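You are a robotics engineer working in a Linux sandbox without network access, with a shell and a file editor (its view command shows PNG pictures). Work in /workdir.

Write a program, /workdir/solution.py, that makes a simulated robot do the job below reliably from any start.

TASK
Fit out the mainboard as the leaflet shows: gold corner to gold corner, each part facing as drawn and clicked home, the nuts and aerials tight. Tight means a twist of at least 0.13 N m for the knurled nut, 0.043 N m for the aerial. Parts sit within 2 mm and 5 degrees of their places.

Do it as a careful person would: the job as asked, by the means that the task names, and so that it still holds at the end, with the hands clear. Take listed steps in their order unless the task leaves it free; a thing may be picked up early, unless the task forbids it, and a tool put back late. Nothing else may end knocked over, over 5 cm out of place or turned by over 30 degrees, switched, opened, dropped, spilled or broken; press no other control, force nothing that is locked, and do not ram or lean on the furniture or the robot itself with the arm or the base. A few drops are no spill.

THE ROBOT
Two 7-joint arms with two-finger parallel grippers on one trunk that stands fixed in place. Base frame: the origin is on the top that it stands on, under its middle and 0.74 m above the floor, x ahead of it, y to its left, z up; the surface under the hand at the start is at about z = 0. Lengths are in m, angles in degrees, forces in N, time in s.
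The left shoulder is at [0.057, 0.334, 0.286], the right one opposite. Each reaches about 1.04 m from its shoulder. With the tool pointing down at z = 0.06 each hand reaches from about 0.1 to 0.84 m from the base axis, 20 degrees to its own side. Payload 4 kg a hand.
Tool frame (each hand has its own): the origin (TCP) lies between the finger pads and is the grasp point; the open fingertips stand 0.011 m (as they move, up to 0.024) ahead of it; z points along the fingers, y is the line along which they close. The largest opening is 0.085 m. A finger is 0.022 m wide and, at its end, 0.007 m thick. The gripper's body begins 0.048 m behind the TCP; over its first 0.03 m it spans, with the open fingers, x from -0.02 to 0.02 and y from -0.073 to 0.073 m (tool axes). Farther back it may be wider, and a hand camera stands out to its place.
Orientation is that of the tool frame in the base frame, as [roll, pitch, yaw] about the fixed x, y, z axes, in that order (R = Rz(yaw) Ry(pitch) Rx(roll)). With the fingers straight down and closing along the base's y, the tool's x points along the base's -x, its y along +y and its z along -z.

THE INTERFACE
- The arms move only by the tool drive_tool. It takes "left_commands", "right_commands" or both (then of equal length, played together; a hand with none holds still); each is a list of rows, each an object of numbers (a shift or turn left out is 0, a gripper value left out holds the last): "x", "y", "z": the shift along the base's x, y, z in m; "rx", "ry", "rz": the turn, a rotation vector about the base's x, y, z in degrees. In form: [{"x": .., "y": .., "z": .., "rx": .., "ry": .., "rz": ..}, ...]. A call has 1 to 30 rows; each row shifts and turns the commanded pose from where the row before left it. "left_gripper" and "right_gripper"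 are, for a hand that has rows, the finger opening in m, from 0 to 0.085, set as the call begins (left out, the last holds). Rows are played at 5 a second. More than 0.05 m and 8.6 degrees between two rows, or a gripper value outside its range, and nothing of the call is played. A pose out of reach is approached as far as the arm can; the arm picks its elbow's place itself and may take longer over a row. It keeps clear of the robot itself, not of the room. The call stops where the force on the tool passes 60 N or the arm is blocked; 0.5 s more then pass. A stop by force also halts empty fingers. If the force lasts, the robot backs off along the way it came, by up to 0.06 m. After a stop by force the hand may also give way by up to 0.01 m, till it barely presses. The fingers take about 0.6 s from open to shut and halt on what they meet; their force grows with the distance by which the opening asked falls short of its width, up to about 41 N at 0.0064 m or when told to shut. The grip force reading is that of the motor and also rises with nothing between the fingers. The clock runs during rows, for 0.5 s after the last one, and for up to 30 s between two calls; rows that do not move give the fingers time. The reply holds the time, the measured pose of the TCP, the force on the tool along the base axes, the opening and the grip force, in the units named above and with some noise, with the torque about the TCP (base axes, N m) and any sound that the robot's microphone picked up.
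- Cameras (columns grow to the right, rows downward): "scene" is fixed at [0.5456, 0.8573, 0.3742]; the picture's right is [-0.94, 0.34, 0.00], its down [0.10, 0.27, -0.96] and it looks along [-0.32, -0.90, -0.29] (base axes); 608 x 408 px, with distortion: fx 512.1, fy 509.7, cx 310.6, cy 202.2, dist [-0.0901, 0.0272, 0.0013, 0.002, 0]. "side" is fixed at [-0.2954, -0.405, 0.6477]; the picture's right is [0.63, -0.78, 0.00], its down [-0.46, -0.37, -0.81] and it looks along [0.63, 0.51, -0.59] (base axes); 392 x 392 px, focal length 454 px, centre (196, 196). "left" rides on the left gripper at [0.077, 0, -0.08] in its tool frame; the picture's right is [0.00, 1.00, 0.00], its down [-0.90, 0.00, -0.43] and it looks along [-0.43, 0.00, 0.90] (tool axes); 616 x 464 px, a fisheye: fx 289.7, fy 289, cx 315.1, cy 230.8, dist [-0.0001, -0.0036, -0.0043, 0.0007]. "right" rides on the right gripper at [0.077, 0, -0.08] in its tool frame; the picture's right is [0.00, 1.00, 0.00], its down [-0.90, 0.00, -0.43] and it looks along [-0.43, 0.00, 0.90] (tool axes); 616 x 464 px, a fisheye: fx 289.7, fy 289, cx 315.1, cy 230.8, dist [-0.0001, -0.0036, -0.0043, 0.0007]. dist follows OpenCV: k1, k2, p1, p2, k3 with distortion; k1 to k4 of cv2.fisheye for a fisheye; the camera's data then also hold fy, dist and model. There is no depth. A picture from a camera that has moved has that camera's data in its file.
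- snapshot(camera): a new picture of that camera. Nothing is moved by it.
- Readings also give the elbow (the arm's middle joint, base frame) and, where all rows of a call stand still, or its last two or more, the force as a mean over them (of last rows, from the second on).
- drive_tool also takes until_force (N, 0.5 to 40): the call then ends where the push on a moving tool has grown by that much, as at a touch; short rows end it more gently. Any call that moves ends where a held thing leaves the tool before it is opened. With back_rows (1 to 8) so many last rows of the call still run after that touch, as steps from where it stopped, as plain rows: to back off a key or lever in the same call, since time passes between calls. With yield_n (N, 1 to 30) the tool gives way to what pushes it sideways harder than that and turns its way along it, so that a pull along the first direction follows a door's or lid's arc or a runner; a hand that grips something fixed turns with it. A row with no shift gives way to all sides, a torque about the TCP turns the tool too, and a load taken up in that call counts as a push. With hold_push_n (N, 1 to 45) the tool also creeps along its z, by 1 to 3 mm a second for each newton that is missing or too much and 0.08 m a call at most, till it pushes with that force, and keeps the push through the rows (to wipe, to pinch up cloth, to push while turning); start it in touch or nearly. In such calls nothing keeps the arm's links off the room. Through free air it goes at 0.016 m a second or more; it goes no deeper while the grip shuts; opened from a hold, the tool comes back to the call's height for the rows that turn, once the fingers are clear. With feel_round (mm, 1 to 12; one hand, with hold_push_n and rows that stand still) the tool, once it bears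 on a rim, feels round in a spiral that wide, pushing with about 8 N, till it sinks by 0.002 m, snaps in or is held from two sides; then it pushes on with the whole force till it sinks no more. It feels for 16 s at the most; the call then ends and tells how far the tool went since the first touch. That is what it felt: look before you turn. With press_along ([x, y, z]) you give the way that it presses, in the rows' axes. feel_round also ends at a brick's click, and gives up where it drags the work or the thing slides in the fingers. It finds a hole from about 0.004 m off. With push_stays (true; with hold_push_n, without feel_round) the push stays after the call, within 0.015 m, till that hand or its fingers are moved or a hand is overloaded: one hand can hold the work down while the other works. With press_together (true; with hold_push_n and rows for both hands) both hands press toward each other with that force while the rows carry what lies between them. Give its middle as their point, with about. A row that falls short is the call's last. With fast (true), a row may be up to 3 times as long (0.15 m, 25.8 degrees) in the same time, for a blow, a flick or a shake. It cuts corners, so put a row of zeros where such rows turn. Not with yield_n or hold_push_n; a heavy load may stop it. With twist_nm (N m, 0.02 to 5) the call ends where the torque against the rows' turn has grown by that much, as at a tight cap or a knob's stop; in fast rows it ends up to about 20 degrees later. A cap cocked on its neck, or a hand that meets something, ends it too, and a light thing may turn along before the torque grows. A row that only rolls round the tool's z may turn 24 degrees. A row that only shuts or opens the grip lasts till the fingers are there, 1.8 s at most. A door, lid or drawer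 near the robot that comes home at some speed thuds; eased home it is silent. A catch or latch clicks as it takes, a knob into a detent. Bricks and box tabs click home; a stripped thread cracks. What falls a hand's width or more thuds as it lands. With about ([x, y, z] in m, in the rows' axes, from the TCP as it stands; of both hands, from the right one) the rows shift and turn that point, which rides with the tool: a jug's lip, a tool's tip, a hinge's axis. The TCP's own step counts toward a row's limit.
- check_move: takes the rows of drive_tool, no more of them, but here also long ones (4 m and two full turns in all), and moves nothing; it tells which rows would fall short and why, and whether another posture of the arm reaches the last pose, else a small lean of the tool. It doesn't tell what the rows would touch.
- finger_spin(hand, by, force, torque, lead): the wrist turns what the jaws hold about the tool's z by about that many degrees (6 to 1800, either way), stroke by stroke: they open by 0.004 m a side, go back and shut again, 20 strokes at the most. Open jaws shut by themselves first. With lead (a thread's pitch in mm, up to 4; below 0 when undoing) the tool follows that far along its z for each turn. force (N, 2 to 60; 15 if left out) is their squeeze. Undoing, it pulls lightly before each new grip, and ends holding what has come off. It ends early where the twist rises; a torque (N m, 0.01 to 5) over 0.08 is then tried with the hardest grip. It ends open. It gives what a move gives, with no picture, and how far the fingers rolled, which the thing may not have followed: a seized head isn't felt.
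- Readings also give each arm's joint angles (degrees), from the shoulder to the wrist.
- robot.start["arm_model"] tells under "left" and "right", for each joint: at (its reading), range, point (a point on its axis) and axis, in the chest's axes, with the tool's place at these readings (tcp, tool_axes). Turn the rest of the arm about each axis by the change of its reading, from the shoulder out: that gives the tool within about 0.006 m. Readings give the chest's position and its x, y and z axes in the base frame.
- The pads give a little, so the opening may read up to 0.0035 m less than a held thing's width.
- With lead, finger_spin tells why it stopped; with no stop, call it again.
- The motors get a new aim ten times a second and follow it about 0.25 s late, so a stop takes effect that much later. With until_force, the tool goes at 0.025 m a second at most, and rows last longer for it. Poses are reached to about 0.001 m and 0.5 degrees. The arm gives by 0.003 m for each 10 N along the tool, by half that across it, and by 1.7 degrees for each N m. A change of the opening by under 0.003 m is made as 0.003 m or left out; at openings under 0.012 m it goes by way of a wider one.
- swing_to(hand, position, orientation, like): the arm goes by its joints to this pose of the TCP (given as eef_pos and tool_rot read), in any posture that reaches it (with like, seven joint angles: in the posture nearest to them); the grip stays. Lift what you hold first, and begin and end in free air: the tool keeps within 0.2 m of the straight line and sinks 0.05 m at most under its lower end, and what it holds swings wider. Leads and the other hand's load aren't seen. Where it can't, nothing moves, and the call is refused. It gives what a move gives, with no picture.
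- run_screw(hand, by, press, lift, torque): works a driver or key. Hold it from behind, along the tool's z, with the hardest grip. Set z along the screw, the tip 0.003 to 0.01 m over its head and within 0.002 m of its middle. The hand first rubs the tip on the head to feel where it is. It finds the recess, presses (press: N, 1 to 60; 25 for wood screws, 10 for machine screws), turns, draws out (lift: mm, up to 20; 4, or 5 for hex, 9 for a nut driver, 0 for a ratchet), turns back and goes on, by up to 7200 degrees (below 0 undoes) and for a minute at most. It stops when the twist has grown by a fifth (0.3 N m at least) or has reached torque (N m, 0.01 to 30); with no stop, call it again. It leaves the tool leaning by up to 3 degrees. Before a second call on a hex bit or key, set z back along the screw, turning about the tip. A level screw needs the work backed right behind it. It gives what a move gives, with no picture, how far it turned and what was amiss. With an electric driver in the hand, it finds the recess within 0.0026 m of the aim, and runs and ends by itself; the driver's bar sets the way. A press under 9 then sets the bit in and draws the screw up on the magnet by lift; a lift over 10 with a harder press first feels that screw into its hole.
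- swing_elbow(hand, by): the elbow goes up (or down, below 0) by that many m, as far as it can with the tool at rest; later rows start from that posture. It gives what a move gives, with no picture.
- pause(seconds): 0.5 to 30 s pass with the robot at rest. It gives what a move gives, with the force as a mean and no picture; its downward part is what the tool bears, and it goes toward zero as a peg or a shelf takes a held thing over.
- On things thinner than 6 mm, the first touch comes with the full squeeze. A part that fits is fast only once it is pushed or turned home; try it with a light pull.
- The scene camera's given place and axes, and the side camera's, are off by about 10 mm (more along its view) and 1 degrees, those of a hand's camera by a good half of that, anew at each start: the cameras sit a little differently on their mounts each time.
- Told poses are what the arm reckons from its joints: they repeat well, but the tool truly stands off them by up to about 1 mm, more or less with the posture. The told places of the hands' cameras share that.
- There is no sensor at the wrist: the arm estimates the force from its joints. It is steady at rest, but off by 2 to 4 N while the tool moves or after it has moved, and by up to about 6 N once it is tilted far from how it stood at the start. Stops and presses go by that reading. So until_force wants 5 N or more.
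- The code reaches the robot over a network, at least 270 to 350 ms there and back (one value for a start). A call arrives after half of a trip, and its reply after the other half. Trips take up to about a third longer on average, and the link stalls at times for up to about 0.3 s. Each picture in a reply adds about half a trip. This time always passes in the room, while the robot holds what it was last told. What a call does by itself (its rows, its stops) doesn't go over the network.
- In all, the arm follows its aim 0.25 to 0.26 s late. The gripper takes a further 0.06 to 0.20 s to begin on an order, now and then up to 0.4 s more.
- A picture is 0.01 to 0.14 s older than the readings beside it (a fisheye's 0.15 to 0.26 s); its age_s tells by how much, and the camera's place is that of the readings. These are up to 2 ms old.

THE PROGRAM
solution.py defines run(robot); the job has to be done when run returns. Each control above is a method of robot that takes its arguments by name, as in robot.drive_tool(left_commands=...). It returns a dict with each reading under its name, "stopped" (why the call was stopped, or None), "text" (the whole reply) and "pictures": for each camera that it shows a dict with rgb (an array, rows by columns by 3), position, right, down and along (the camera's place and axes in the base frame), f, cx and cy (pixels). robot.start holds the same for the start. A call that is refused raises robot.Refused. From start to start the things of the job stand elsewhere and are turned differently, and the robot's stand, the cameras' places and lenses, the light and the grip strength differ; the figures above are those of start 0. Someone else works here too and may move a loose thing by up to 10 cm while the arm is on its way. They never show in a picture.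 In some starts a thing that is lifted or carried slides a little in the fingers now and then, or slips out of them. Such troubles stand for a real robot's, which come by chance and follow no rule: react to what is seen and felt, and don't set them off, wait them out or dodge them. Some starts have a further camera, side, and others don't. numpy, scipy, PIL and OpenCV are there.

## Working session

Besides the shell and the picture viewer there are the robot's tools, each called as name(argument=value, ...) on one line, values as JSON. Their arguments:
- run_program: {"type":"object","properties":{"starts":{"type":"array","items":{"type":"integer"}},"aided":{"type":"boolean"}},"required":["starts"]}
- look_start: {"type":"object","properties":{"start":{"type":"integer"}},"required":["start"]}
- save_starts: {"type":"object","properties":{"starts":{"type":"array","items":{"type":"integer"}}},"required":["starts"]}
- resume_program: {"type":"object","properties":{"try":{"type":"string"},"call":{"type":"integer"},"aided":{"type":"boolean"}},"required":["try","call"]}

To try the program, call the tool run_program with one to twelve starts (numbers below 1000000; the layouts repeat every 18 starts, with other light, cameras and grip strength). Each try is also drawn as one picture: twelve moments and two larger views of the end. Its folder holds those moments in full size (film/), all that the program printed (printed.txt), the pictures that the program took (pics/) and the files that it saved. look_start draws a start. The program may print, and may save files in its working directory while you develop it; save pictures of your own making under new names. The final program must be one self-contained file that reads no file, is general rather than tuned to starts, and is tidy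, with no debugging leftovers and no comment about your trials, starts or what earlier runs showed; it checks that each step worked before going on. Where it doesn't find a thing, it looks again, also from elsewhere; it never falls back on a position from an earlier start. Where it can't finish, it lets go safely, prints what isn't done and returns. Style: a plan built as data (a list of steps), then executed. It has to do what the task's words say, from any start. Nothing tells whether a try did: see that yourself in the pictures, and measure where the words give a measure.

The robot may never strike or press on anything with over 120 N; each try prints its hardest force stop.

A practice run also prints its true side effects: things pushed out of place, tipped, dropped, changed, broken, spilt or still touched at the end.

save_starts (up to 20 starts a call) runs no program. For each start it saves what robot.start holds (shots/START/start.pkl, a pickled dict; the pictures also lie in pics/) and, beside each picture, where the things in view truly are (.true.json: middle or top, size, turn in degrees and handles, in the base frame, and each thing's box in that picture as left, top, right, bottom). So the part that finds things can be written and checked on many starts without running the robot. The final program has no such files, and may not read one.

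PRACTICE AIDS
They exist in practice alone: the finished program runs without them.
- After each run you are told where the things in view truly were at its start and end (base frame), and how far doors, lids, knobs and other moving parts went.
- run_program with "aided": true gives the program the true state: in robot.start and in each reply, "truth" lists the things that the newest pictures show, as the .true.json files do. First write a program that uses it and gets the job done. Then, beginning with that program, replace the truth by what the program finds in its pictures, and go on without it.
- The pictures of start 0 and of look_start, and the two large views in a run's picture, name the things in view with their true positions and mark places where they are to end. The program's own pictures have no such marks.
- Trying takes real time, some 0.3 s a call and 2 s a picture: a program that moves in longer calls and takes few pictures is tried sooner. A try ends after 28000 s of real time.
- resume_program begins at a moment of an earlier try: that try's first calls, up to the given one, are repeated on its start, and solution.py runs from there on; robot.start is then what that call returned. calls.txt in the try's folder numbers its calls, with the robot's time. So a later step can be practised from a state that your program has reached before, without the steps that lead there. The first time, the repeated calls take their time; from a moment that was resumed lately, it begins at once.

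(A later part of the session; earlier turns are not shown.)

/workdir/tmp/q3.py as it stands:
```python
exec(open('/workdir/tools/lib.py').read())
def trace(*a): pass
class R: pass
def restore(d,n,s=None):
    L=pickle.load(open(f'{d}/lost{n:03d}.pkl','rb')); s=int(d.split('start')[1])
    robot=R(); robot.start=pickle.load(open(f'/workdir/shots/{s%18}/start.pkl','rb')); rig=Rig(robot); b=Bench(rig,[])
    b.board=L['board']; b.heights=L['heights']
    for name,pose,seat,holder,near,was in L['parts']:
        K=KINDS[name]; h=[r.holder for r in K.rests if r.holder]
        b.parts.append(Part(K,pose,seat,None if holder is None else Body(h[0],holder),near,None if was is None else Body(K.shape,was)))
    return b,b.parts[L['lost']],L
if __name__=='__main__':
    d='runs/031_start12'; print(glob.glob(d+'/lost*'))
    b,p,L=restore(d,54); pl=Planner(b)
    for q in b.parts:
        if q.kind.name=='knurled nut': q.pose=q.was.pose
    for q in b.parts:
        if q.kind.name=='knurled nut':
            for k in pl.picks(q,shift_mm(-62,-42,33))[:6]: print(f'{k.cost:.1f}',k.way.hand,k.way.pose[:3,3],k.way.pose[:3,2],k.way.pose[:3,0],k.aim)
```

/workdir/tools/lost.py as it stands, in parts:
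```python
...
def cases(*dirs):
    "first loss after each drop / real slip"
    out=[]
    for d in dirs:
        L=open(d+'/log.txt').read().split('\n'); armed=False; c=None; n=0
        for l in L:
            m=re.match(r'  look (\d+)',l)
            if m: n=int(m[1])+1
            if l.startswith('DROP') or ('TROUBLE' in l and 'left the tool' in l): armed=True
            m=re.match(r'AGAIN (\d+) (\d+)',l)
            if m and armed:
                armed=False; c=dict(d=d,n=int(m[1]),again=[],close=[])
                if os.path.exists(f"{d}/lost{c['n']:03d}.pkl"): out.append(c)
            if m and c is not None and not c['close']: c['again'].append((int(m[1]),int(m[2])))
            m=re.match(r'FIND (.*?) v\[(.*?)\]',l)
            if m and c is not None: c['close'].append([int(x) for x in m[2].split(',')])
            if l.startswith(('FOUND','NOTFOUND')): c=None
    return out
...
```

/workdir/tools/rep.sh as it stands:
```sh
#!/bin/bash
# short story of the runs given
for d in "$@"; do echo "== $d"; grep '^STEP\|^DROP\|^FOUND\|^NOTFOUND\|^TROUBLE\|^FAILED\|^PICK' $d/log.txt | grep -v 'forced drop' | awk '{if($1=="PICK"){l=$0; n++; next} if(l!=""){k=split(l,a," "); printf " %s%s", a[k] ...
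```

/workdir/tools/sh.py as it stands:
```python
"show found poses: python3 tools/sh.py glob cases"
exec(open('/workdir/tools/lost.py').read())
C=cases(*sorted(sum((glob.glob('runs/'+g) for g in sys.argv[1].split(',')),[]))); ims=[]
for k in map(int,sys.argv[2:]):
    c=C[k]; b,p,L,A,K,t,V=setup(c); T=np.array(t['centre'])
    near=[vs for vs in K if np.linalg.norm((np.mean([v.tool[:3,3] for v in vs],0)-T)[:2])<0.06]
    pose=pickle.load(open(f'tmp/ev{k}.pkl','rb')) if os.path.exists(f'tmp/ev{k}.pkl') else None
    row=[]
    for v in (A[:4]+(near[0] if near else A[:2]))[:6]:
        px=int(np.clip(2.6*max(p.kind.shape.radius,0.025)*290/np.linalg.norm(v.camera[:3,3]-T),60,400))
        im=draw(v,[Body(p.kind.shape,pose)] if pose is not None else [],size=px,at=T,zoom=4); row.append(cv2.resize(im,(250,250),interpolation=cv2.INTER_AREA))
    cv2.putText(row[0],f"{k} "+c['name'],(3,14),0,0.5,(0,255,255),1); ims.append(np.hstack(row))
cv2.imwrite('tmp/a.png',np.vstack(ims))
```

```bash
cd /workdir && tools/rep.sh runs/038_* | cut -c1-520
```

```text
== runs/038_start0

memory module: fit DROP <[282 235 3] err [-0.2 0.5 -1.2] tilt 90/90> fit DROP <[268 259 15] err [-0 0.7 -0.7] tilt 43/47> !no hand can take it <[282 235 3] err [-0.2 0.7 -1.3] tilt 90/90> <[268 259 15] err [-0.2 0.9 -1.2] tilt 47/47> !no hand can take it <[282 235 2] err [-0.3 0.6 -1.6] tilt 90/90> <[268 259 15] err [-0.2 0.9 -1.2] tilt 46/47> !no hand can take it <[282 234 3] err [-0.3 0.4 -1.3] tilt 90/90> <[268 259 15] err [-0.2 0.8 -1.2] tilt 46/47> !no hand can take it <[282 235 3] err [-0.3 0.6 -1.4] tilt 90/
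memory module: !no hand can take it <[282 235 3] err [-0.2 0.6 -1.3] tilt 90/90> <[268 259 15] err [-0.2 0.9 -1.2] tilt 46/47> !no hand can take it <[282 235 3] err [-0.3 0.7 -1.3] tilt 90/90> <[268 259 15] err [-0.1 1 -1.2] tilt 47/47> !no hand can take it <[282 234 3] err [-0.3 0.5 -1.2] tilt 90/90> <[268 259 15] err [-0.1 0.8 -1.1] tilt 46/47> !no hand can take it <[282 235 3] err [-0.3 0.5 -1.3] tilt 90/90> <[268 259 15] err [-0.1 0.9 -0.9] tilt 46/47> !no hand can take it <[282 235 3] err [-0.3 0.5 -1.4] tilt 
power module: pass DROP <[377 142 5] err [-0.3 0.6 -0.3] tilt 95/90> pass
graphics card: fit DROP <[462 124 40] err [-0.1 0.7 -0.1] tilt 0/0> fit
drive: fit DROP <[310 19 19] err [-0.3 0.3 -0.1] tilt 90/90> !no hand can take it <[310 19 19] err [-0.4 -0.1 -0.4] tilt 90/90> !no hand can take it <[310 19 19] err [-0.4 -0 -0.3] tilt 90/90> !no hand can take it <[310 19 19] err [-0.5 -0.1 -0.5] tilt 90/90> !no hand can take it <[310 19 18] err [-0.5 -0.1 -0.5] tilt 90/90> !no hand can take it <[310 19 18] err [-0.4 -0.2 -0.6] tilt 90/90> !no hand can take it <[310 19 19] err [-0.4 -0.2 -0.3] tilt 90/90> !no hand can take it <[310 19 19] err [-0.5 -0.1 -0.3] tilt
== runs/038_start1

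memory module: fit DROP <[292 119 25] err [-0.8 0.3 -1.4] tilt 27/28> fit
memory module: fit DROP <[305 130 21] err [-0.3 0.2 -1.5] tilt 90/90> pass !stopped in row 6 (left hand): the  <[303 136 22] err [-0.6 -0.3 -1.4] tilt 90/90> pass
power module: pass DROP <[501 231 5] err [-0.1 -0.1 -0.2] tilt 90/90> pass
graphics card: fit DROP <[452 -36 47] err [0.1 0.2 -2.2] tilt 22/22> fit
drive: fit DROP <[262 59 22] err [0.2 0.4 -1 ] tilt 114/66> pass !it does not go home fit !it does not go home fit !it does not go home fit !it is no longer where it was <[526 -41 49] err [204.8 -217.9 22.9] tilt 8/86> fit !the fingers did not get it <[524 -38 53] err [203.3 -214.7 27 ] tilt 7/86> fit !the fingers did not get it <[525 -38 51] err [203.7 -214.8 25.3] tilt 7/86> fit !the fingers did not get it <[524 -38 53] err [203 -215.1 27 ] tilt 6/86> fit !the fingers did not get it FAILED
boot stick: fit DROP <[358 208 26] err [-0.4 0.3 -0.7] tilt 0/0> fit
aerial: fit DROP <[291 127 28] err [-0.4 -0.3 -1 ] tilt 105/105> fit DROP <[357 85 34] err [0.2 0.5 -1 ] tilt 0/0> fit
aerial: pass !it does not sit as it should <[127 -47 67] err [-0.3 0.7 -1.6] tilt 0/0> fit
== runs/038_start3

memory module: fit DROP <[295 88 7] err [-0.9 -0.2 -0.2] tilt 70/70> fit DROP <[314 -29 26] err [-0.7 0.4 -0.3] tilt 104/106> pass !the fingers did not get it <[313 -28 26] err [-0.5 0.2 -0.8] tilt 101/103> pass
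memory module: !no hand can take it <[295 88 7] err [-1 0 -0.4] tilt 70/70> !no hand can take it <[295 88 7] err [-1 -0.2 -0.3] tilt 70/70> !no hand can take it <[295 88 7] err [-1.1 -0.2 -0.3] tilt 70/70> !no hand can take it <[295 88 6] err [-0.9 -0.2 -0.6] tilt 70/70> !no hand can take it <[295 88 7] err [-1 -0.1 -0.4] tilt 70/70> !no hand can take it <[295 88 7] err [-0.9 -0.2 -0.3] tilt 70/70> !no hand can take it <[295 88 7] err [-0.9 -0.1 -0.4] tilt 70/70> !no hand can take it <[295 88 7] err [-1 -0.3 0 ] ti
power module: pass DROP <[390 171 11] err [-0.6 -0.2 0.2] tilt 95/90> pass
graphics card: fit DROP <[411 -3 20] err [-0.1 0 -0.1] tilt 53/52> !no hand can take it <[411 -3 20] err [-0.3 0 -0.1] tilt 52/52> !no hand can take it <[411 -3 20] err [-0.2 0.1 -0.2] tilt 53/52> !no hand can take it <[411 -3 20] err [-0.2 -0 -0.1] tilt 53/52> !no hand can take it <[411 -3 20] err [-0.1 0 -0.2] tilt 53/52> !no hand can take it <[411 -3 20] err [-0.2 0.1 -0.2] tilt 53/52> !no hand can take it <[411 -3 20] err [-0.1 -0 -0.4] tilt 53/52> !no hand can take it <[411 -3 20] err [-0.1 0.1 -0.4] tilt 53/5
drive: fit DROP <[280 209 54] err [-3.7 102.2 25.9] tilt 169/77> pass !it is no longer where it was <[278 179 46] err [-6 72 18] tilt 134/77> pass !it is no longer where it was <[285 179 48] err [0.5 72.4 20.2] tilt 132/77> pass !it is no longer where it was <[275 211 53] err [-9.3 103.9 24.8] tilt 180/77> pass !the fingers did not get it <[282 169 29] err [-2.3 62.4 1.1] tilt 105/77> pass !it is no longer where it was <[294 174 56] err [10.3 66.7 28.1] tilt 127/77> pass !it is no longer where it was <[559 27 10] e
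== runs/038_start4

memory module: fit DROP <[293 174 22] err [-0.3 -0.1 -1.3] tilt 6/6> fit
memory module: fit DROP <[289 181 22] err [-0.5 -0.8 -1.3] tilt 90/90> pass
power module: pass DROP <[495 233 4] err [-0.3 -0.7 -0.7] tilt 90/90> pass
graphics card: fit DROP <[261 78 41] err [0.2 -0.1 -0.6] tilt 112/112> pass
drive: fit DROP <[263 91 65] err [-17 28.8 30.4] tilt 73/103> fit*2 !it is no longer where it was <[277 87 86] err [-3 25.5 50.9] tilt 154/103> pass !it is no longer where it was <[302 90 56] err [21.8 27.8 21.2] tilt 87/103> pass !it is no longer where it was <[302 99 61] err [21.9 36.6 26.1] tilt 90/103> !no hand can take it <[303 101 65] err [22.9 38.9 30.3] tilt 89/103> !no hand can take it <[299 100 71] err [19 38.3 36.3] tilt 100/103> !no hand can take it <[301 101 65] err [20.8 38.6 30.3] tilt 93/103> !no ha
boot stick: fit DROP <[263 -121 17] err [-0.2 0.2 0.4] tilt 90/90> pass*2
aerial: fit DROP <[325 184 24] err [-0.3 -0.5 -0.5] tilt 90/90> fit DROP <[383 254 22] err [-0.2 -0.3 -0.7] tilt 71/71> pass !it does not get tight <[287 137 6] err [0.2 -0.6 -0.4] tilt 90/90> pass !it is no longer where it was <[329 184 25] err [0.3 -1.2 -0.3] tilt 90/90> pass
aerial: pass
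```

```bash
cd /workdir && rm -f tmp/ev*.pkl; export OMP_NUM_THREADS=1 OPENBLAS_NUM_THREADS=1; python3 tools/ev.py '038_*' | cut -c1-125
```

```text
 0 038_0/45 memory    z  4 t  90 | #0 r0.51 e 1.5    0 other 0.34 9s
 1 038_0/54 memory    z 16 t  47 | #0 r0.39 e 1.5    1 other 0.24 8s
 2 038_0/279 power    z  5 t  90 | #0 r0.60 e 0.9    5 other 0.40 7s
 3 038_0/294 graphi   z 40 t   0 | #0 r0.64 e 0.8    0 other 0.43 | close r0.60 e 0.7    0 yaw   -0 (true r0.60) 12s
 4 038_0/307 drive    z 19 t  90 | #0 r0.72 e 1.3   -0 other 0.45 7s
 5 038_1/45 memory    z 26 t  28 | #0 r0.47 e 1.4    1 other 0.37 9s
 6 038_1/58 memory    z 23 t  90 | #0 r0.44 e 1.6    1 other 0.25 8s
 7 038_1/67 memory    z 23 t  90 | #0 r0.42 e 1.5    0 other 0.34 9s
 8 038_1/82 power     z  5 t  90 | #0 r0.50 e 0.8    7 other 0.29 6s
 9 038_1/97 graphi    z 49 t  22 | #0 r0.56 e 1.3   -0 other 0.31 7s
10 038_1/110 drive    z 23 t  66 | #0 r0.70 e 0.8   -0 other 0.49 7s
11 038_1/208 boot s   z 27 t   0 | #0 r0.41 e 2.0    7 other 0.15 | close r0.47 e 2.6    7 yaw  178 (true r0.47) 12s
12 038_1/221 aerial   z 29 t 105 | #0 r0.40 e 1.4    1 other 0.25 5s
13 038_1/230 aerial   z 35 t   0 | #0 r0.55 e 1.7    2 other 0.32 5s
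14 038_3/45 memory    z  7 t  70 | #0 r0.49 e 1.7   -1 other 0.28 10s
15 038_3/54 memory    z 26 t 106 | #0 r0.65 e 0.9   -1 other 0.44 | close r0.67 e 0.8   -2 yaw    0 (true r0.67) 20s
16 038_3/146 power    z 11 t  90 | #0 r0.57 e 1.5    3 other 0.26 5s
17 038_3/161 graphi   z 20 t  52 | #0 r0.74 e 0.4    1 other 0.58 8s
18 038_3/228 drive    z 28 t  77 | MISS                other 0.40 | close r0.27 e47.0    7 yaw   12 (true none) 9s
19 038_4/47 memory    z 23 t   6 | #0 r0.57 e 2.2   -4 other 0.38 8s
20 038_4/60 memory    z 23 t  90 | #0 r0.37 e 1.2    1 other 0.27 8s
21 038_4/75 power     z  5 t  90 | #0 r0.57 e 0.9   -1 other 0.37 6s
22 038_4/90 graphi    z 42 t 112 | #0 r0.71 e 0.9   -1 other 0.49 | close r0.74 e 0.8   -0 yaw    0 (true r0.74) 14s
23 038_4/105 drive    z 35 t 103 | MISS                other 0.39 | close r0.40 e62.7   53 yaw    1 (true none) 10s
24 038_4/203 boot s   z 17 t  90 | #0 r0.56 e 0.6   -3 other 0.15 | close r0.52 e 0.4    0 yaw -105 (true r0.52) 11s
25 038_4/220 aerial   z 25 t  90 | #0 r0.48 e 1.2    1 other 0.29 5s
26 038_4/229 aerial   z 23 t  71 | #0 r0.59 e 1.0   -1 other 0.24 4s
```

```bash
cd /workdir && sed -i "s/c\['close'\].append(\[int(x) for x in m\[2\].split(',')\])/c['close'].append([int(x) for x in m[2].split(',')][:2])/" tools/lost.py; export OMP_NUM_THREADS=1 OPENBLAS_NUM_THREADS=1; python3 tools/ev.py '038_*' > tmp/ev.txt; awk '$1==10||$1==18||$1==23||$1==4' tmp/ev.txt; sed -i 's/(A\[:4\]+(near\[0\] if near else A\[:2\]))\[:6\]/(A[:2]+(near[0] if near else A[2:4]))[:4]/; s/(250,250)/(330,330)/; s/2.6\*max/3.2*max/' tools/sh.py; python3 tools/sh.py '038_*' 0 14 17 4
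```

```text
 4 038_0/307 drive    z 19 t  90 | #0 r0.72 e 1.0    0 other 0.44 | close r0.72 e 0.5   -0 yaw    0 (true r0.72) 9s
10 038_1/110 drive    z 23 t  66 | #0 r0.70 e 0.8   -0 other 0.44 | close r0.68 e 1.0   -0 yaw   -0 (true r0.68) 9s
18 038_3/228 drive    z 28 t  77 | MISS                other 0.39 | close r0.28 e29.6   12 yaw    1 (true none) 7s
23 038_4/105 drive    z 35 t 103 | MISS                other 0.40 | close r0.46 e 0.9  -27 yaw -178 (true none) 10s
```

View /workdir/tmp/a.png

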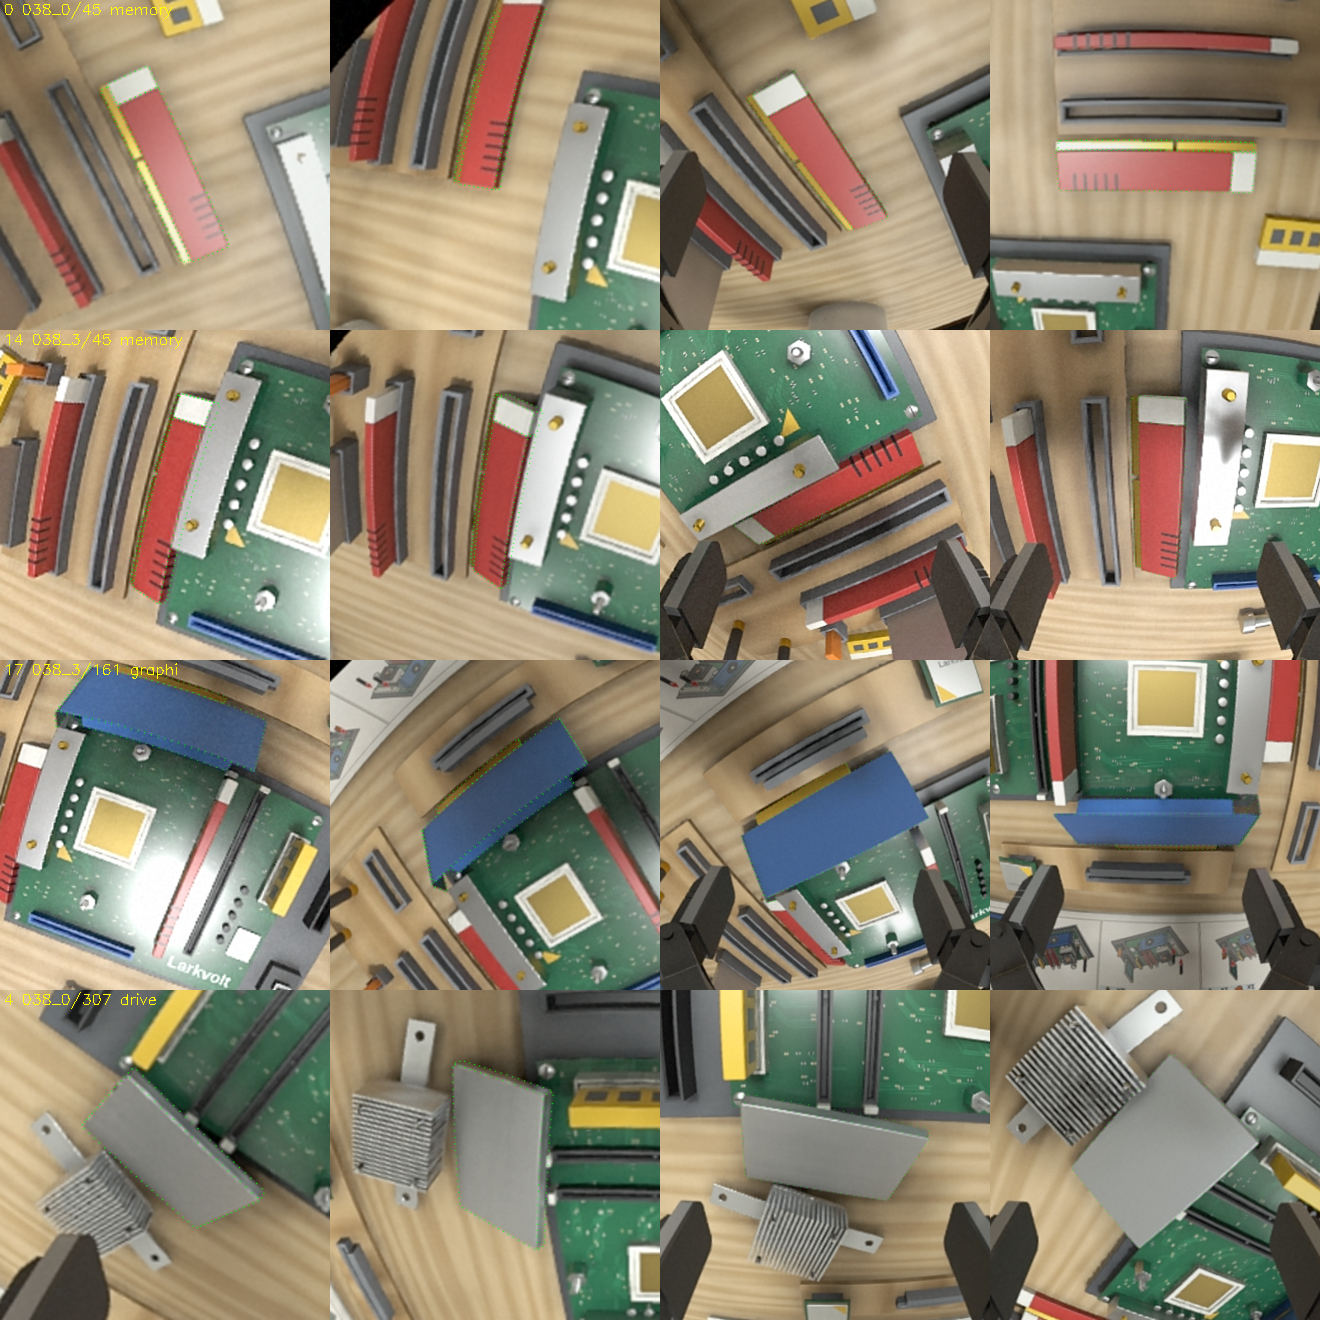

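```bash
cd /workdir; wc -l src/*.py tools/*; cat tools/mk.sh; cat src/80_plan.py
```

```text
    90 src/10_geom.py
    83 src/20_kin.py
   191 src/30_shape.py
    87 src/40_things.py
   117 src/45_kinds.py
   241 src/50_see.py
   182 src/55_find.py
   157 src/60_rig.py
   294 src/70_bench.py
   186 src/80_plan.py
   378 src/90_job.py
    19 tools/b8.py
    30 tools/base.py
    44 tools/calib.py
    30 tools/cam.py
    55 tools/dev.py
    29 tools/dims.py
    40 tools/drop.py
    26 tools/ev.py
    13 tools/evp.py
    50 tools/exp.py
    81 tools/exp2.py
    11 tools/flip.py
    59 tools/lib.py
    33 tools/lost.py
    47 tools/meas.py
     2 tools/mk.sh
     2 tools/mkexp.sh
    15 tools/mont.py
    10 tools/pk.py
     3 tools/rep.sh
    13 tools/sh.py
    11 tools/side.py
     3 tools/sub.py
     7 tools/truth.py
    20 tools/vis.py
  2659 total
#!/bin/bash
cd /workdir; cat src/*.py tools/dev.py "$@" > solution.py; python3 -c "import ast;ast.parse(open('solution.py').read())" && wc -l solution.py; python3 -m pyflakes solution.py 2>/dev/null | head


# ---------------------------------------------------------------- choosing hands and grips

Pick = namedtuple("Pick", "cost part way aim then")
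Meeting = namedtuple("Meeting", "cost pose taker")
PACE = {"step": 0.015, "angle": 7.0}
HANDOVER_COST, DETOUR_COST = 5.0, 12.0
TO_TAKE, TO_LET_GO = (16 * MM, 10 * MM, 6 * MM), (10 * MM, 6 * MM)


class Way(namedtuple("Way", "cost hand place grip opening")):
    """A hand with a grip on a part at a place, and how wide it can open there."""

    @property
    def pose(self):
        return self.place @ self.grip.pose


def by_cost(options):
    return sorted((option for option in options if option.cost < np.inf), key=lambda option: option.cost)


def site_grips(part):
    """Grips from above on a part as it lies, as deep as what it lies on allows; each with the part's pose."""
    floor = apply(part.pose, part.kind.shape.corners)[:, 2].min()
    for site, place in itertools.product(part.kind.sites, part.kind.alike(part.pose)[:(len(part.kind.turns) + 1) // 2]):
        closing, down = np.eye(3)[site.axis], -place[2, :3]
        if abs(closing @ down) > 0.4 or (site.axis == 2 and not np.allclose(place, part.pose)):
            continue
        height = (apply(place, site.point * MM)[2] - floor) / MM
        down = unit(down - closing * (closing @ down))
        for lean, sign in itertools.product(np.radians([0, -15, 15, -30, 30, -45, 45, -60, 60]), (1, -1)):
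            approach = np.cos(lean) * down + np.sin(lean) * np.cross(closing, down)
            deepest = min(9.0, (height - 2.2 - 11 * abs(np.sin(lean))) / np.cos(lean))
            if deepest < -3.5 or approach[2] < -0.6:
                continue
            for depth in (deepest, 1.5) if deepest > 4 else (deepest,):
                cost = 3 * abs(lean) + max(0.0, -depth / 3) + float(depth < deepest)
                yield place, grip_at(site.point + depth * approach, sign * closing, approach, site.width, cost)


def meeting_turns(giver, taker, side):
    """Turns of a part that point two tool axes (in its frame) each away from its own arm, and neither upward."""
    across = -side * unit(giver - taker)
    other = unit(np.cross(across, np.eye(3)[np.abs(across).argmin()]))
    frame = pose_of(np.zeros(3), np.array([np.cross(across, other), across, other]))
    turns = np.array([turn("z", yaw) @ turn("y", roll) @ frame for yaw in (0, -25, 25) for roll in range(0, 360, 20)])
    return turns[np.maximum(turns[:, 2, :3] @ giver, turns[:, 2, :3] @ taker) < 0.1]


def low_path(relief, cloud, start, end, winding, bend, delay):
    """Poses at a gentle pace from start to end with the cloud just clear of the relief.

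    The path bows sideways by bend, and turns only after delay; both are fractions of the way."""
    way, step = (end - start)[:3, 3], PACE["step"] / np.hypot(1, 3 * bend)
    via = shift(*delay * way) @ start
    poses = np.array([start, *line(start, via, step=step), *line(via, end, winding, step, PACE["angle"])])
    order, done = np.arange(len(poses)), (poses - start)[:, :3, 3] @ way / (way @ way + 1e-9)
    poses[:, :3, 3] += np.outer(np.sin(np.pi * done), bend * np.cross(way, [0, 0, 1]))
    slopes = PACE["step"] * np.maximum(np.abs(order - order[:, None]) - 1, 0)
    poses[:, 2, 3] = (skimming(relief, poses, cloud)[:, 2, 3] - slopes).max(1)
    return [*line(start, poses[0], **PACE), *poses[1:], *line(poses[-1], end, **PACE)]


class Planner:
    """Rates the ways to take, pass and fit a part by the arms' ease and the room that the grippers have."""

    def __init__(self, bench):
        self.bench, self.chains = bench, bench.rig.chains
        self.failed = []

    def shun(self, way):
        """Make a way less welcome from now on, and others that put the fingers in the same places."""
        self.failed.append(way.pose)

    def failures_at(self, pose):
        alike = [other for other in self.failed
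                 if np.linalg.norm((pose - other)[:3] @ [0, 0, 0.02, 1]) < 8 * MM and abs(pose[:3, 1] @ other[:3, 1]) > 0.9]
        return sum(1.5 if apart(pose, other)[1] < 10 else 0.7 for other in alike)

    def ways(self, hand, options, bodies, spares):
        """The options (a part's pose and a grip) that a hand can carry out from above, best first."""
        options = [(place, grip) for place, grip in options if (place @ grip.pose)[2, 2] < -0.45]
        if not options:
            return []
        ways, strains = [], self.chains[hand].postures([place @ grip.pose for place, grip in options])[1]
        for (place, grip), strain in zip(options, strains):
            strain += self.failures_at(place @ grip.pose)
            for opening in {min(grip.width + spare, 0.085) for spare in spares if strain < np.inf}:
                crowding = self.bench.crowding(gripper(place @ grip.pose, opening), bodies)
                ways.append(Way(grip.cost + strain + crowding + 50 * (spares[0] + grip.width - opening), hand, place, grip, opening))
        best = {}
        for way in by_cost(ways):
            best.setdefault((way.grip, way.place.tobytes()), way)
        return list(best.values())

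    def seatings(self, hand, part, seat, grips):
        places = part.kind.alike(self.bench.board @ seat)
        return self.ways(hand, itertools.product(places, grips), self.bench.around(part), TO_LET_GO)

    def fitting_grips(self, hand, part, seat):
        """The grips with which a hand can fit a part, each with its best seating."""
        return {way.grip: way for way in reversed(self.seatings(hand, part, seat, part.kind.grips))}

    def open_spots(self, radius, near):
        """A few places apart from each other with bare table around them, where both hands get at a thing."""
        spots, room = self.bench.free_spots(radius)
        if not len(spots):
            raise Trouble("there is no room on the table")
        overhead = [shift(*spot, 0.04) @ turn("z", 180) @ DOWN for spot in spots]
        costs = sum(np.minimum(chain.postures(overhead)[1], 6) for chain in self.chains.values())
        costs += 3 * np.linalg.norm(spots - near[:2], axis=1) - 40 * np.minimum(room, 0.09)
        chosen = []
        for spot in spots[np.argsort(costs)]:
            if len(chosen) < 3 and all(np.linalg.norm(spot - other) > 0.08 for other in chosen):
                chosen.append(spot)
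        return chosen

    def set_downs(self, hand, part, grip, near):
        """The ways to put a held part in an empty holder of its kind or else on the bare table."""
        shape, bodies = part.kind.shape, self.bench.around(part)
        places = [place for other in self.bench.parts if other.kind is part.kind and other.holder and other.pose is None
                  for place in part.kind.alike(other.holder.pose)]
        ways = self.ways(hand, [(place, grip) for place in places], bodies, TO_LET_GO)
        if ways:
            return ways
        rest = min((pose for rest in part.kind.tumbled(0, (0, 0)) for pose in part.kind.alike(rest.pose)),
                   key=lambda pose: (pose @ grip.pose)[2, 2] + 10 * apply(pose, shape.middle)[2])
        rest = shift(*-apply(rest, shape.middle)[:2]) @ rest
        places = [shift(*spot) @ turn("z", yaw) @ rest for spot in self.open_spots(shape.radius + 0.02, near) for yaw in range(0, 360, 45)]
        return self.ways(hand, [(place, grip) for place in places], bodies, TO_LET_GO)

    def meetings(self, hand, part, grip, fitting, spots):
        """Where this hand can hold a part, low over a spot, for the other to take it with one of the fitting grips."""
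        pairs = []
        for (taking, seating), spin in itertools.product(fitting.items(), part.kind.turns):
            giving = turn("z", spin) @ grip.pose
            if giving[:3, 2] @ taking.pose[:3, 2] < 0.4:
                gap = min(clearance(gripper(taking.pose, min(taking.width + spare, 0.085)), gripper(giving, grip.width + spare))
                          for spare in (0, TO_LET_GO[0]))
                lenses = np.linalg.norm(((giving - taking.pose) @ NOMINAL_MOUNT)[:3, 3])
                pairs.append(Meeting(seating.cost + (tightness(gap) if gap > MM else np.inf) - 2 * lenses, giving, taking))
        meetings, relief = [], self.bench.relief(part)
        for cost, giving, taking in by_cost(pairs)[:4]:
            turns = meeting_turns(giving[:3, 2], taking.pose[:3, 2], self.chains[hand].side)
            if not len(turns):
                continue
            opening = min(taking.width + 12 * MM, 0.085)
            tools = [(arm, tool @ shift(z=-back)) for arm, tool in ((hand, giving), (OTHER[hand], taking.pose)) for back in (0, 0.12)]
            cloud = np.concatenate([part.kind.shape.sparse, *(apply(tool, gripper(tool, opening).shape.sparse) for _, tool in tools)])
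            places = skimming(relief, np.concatenate([shift(*spot) @ turns for spot in spots]), cloud)
            strains = sum(self.chains[arm].postures(places @ tool)[1] + 3 * np.clip((places @ tool)[:, 2, 2] + 0.4, 0, None)
                          for arm, tool in tools) / 2
            meetings += [Meeting(cost + strain + 15 * place[2, 3] + 3 * self.failures_at(place @ taking.pose), place @ giving,
                                 Way(cost, OTHER[hand], place, taking, opening)) for place, strain in zip(places, strains) if strain < np.inf]
        return by_cost(meetings)

    def low_paths(self, part, grip, start, end, winding):
        """Paths on which a hand carries a part with little room to fall, the lowest first."""
        hand = gripper(start, grip.width)
        relief = self.bench.relief(part, hand)
        cloud = np.r_[hand.shape.sparse, apply(inv(grip.pose), part.kind.shape.sparse)]
        paths = [low_path(relief, cloud, start, end, winding, bend, delay)
                 for bend in (0, 0.15, -0.15, 0.3, -0.3, 0.5, -0.5) for delay in (0, 0.3)]
        return sorted(paths, key=lambda path: sum(pose[2, 3] ** 2 for pose in path))

    def picks(self, part, seat):
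        """The ways to pick a part up: to fit it with that grip, to pass it on, or first to move it to a better place."""
        fitting = {hand: self.fitting_grips(hand, part, seat) for hand in HANDS}
        bodies, places = self.bench.bodies(), part.kind.alike(part.pose)
        takes = by_cost(way for hand in HANDS for way in self.ways(hand, itertools.product(places, part.kind.grips), bodies, TO_TAKE))
        picks = by_cost(Pick(way.cost + fitting[way.hand][way.grip].cost, part, way, "fit", fitting[way.hand][way.grip])
                        for way in takes if way.grip in fitting[way.hand])
        if picks and picks[0].cost < 2 * HANDOVER_COST:
            return picks
        aside = by_cost(way for hand in HANDS for way in self.ways(hand, site_grips(part), bodies, TO_TAKE))
        spots = self.open_spots(0.03, part.pose[:3, 3])[:2]
        passes = (Pick(way.cost + meeting.cost + HANDOVER_COST, part, way, "pass", None) for way in aside[:60]
                  for meeting in self.meetings(way.hand, part, way.grip, fitting[OTHER[way.hand]], spots)[:1])
        picks += itertools.islice(passes, 8)
        if min((pick.cost for pick in picks), default=np.inf) > DETOUR_COST:
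            for way in by_cost(takes + aside)[:5]:
                for down in self.set_downs(way.hand, part, way.grip, part.pose[:3, 3])[:1]:
                    picks.append(Pick(way.cost + down.cost + DETOUR_COST, part, way, "move", down))
        return by_cost(picks)
```

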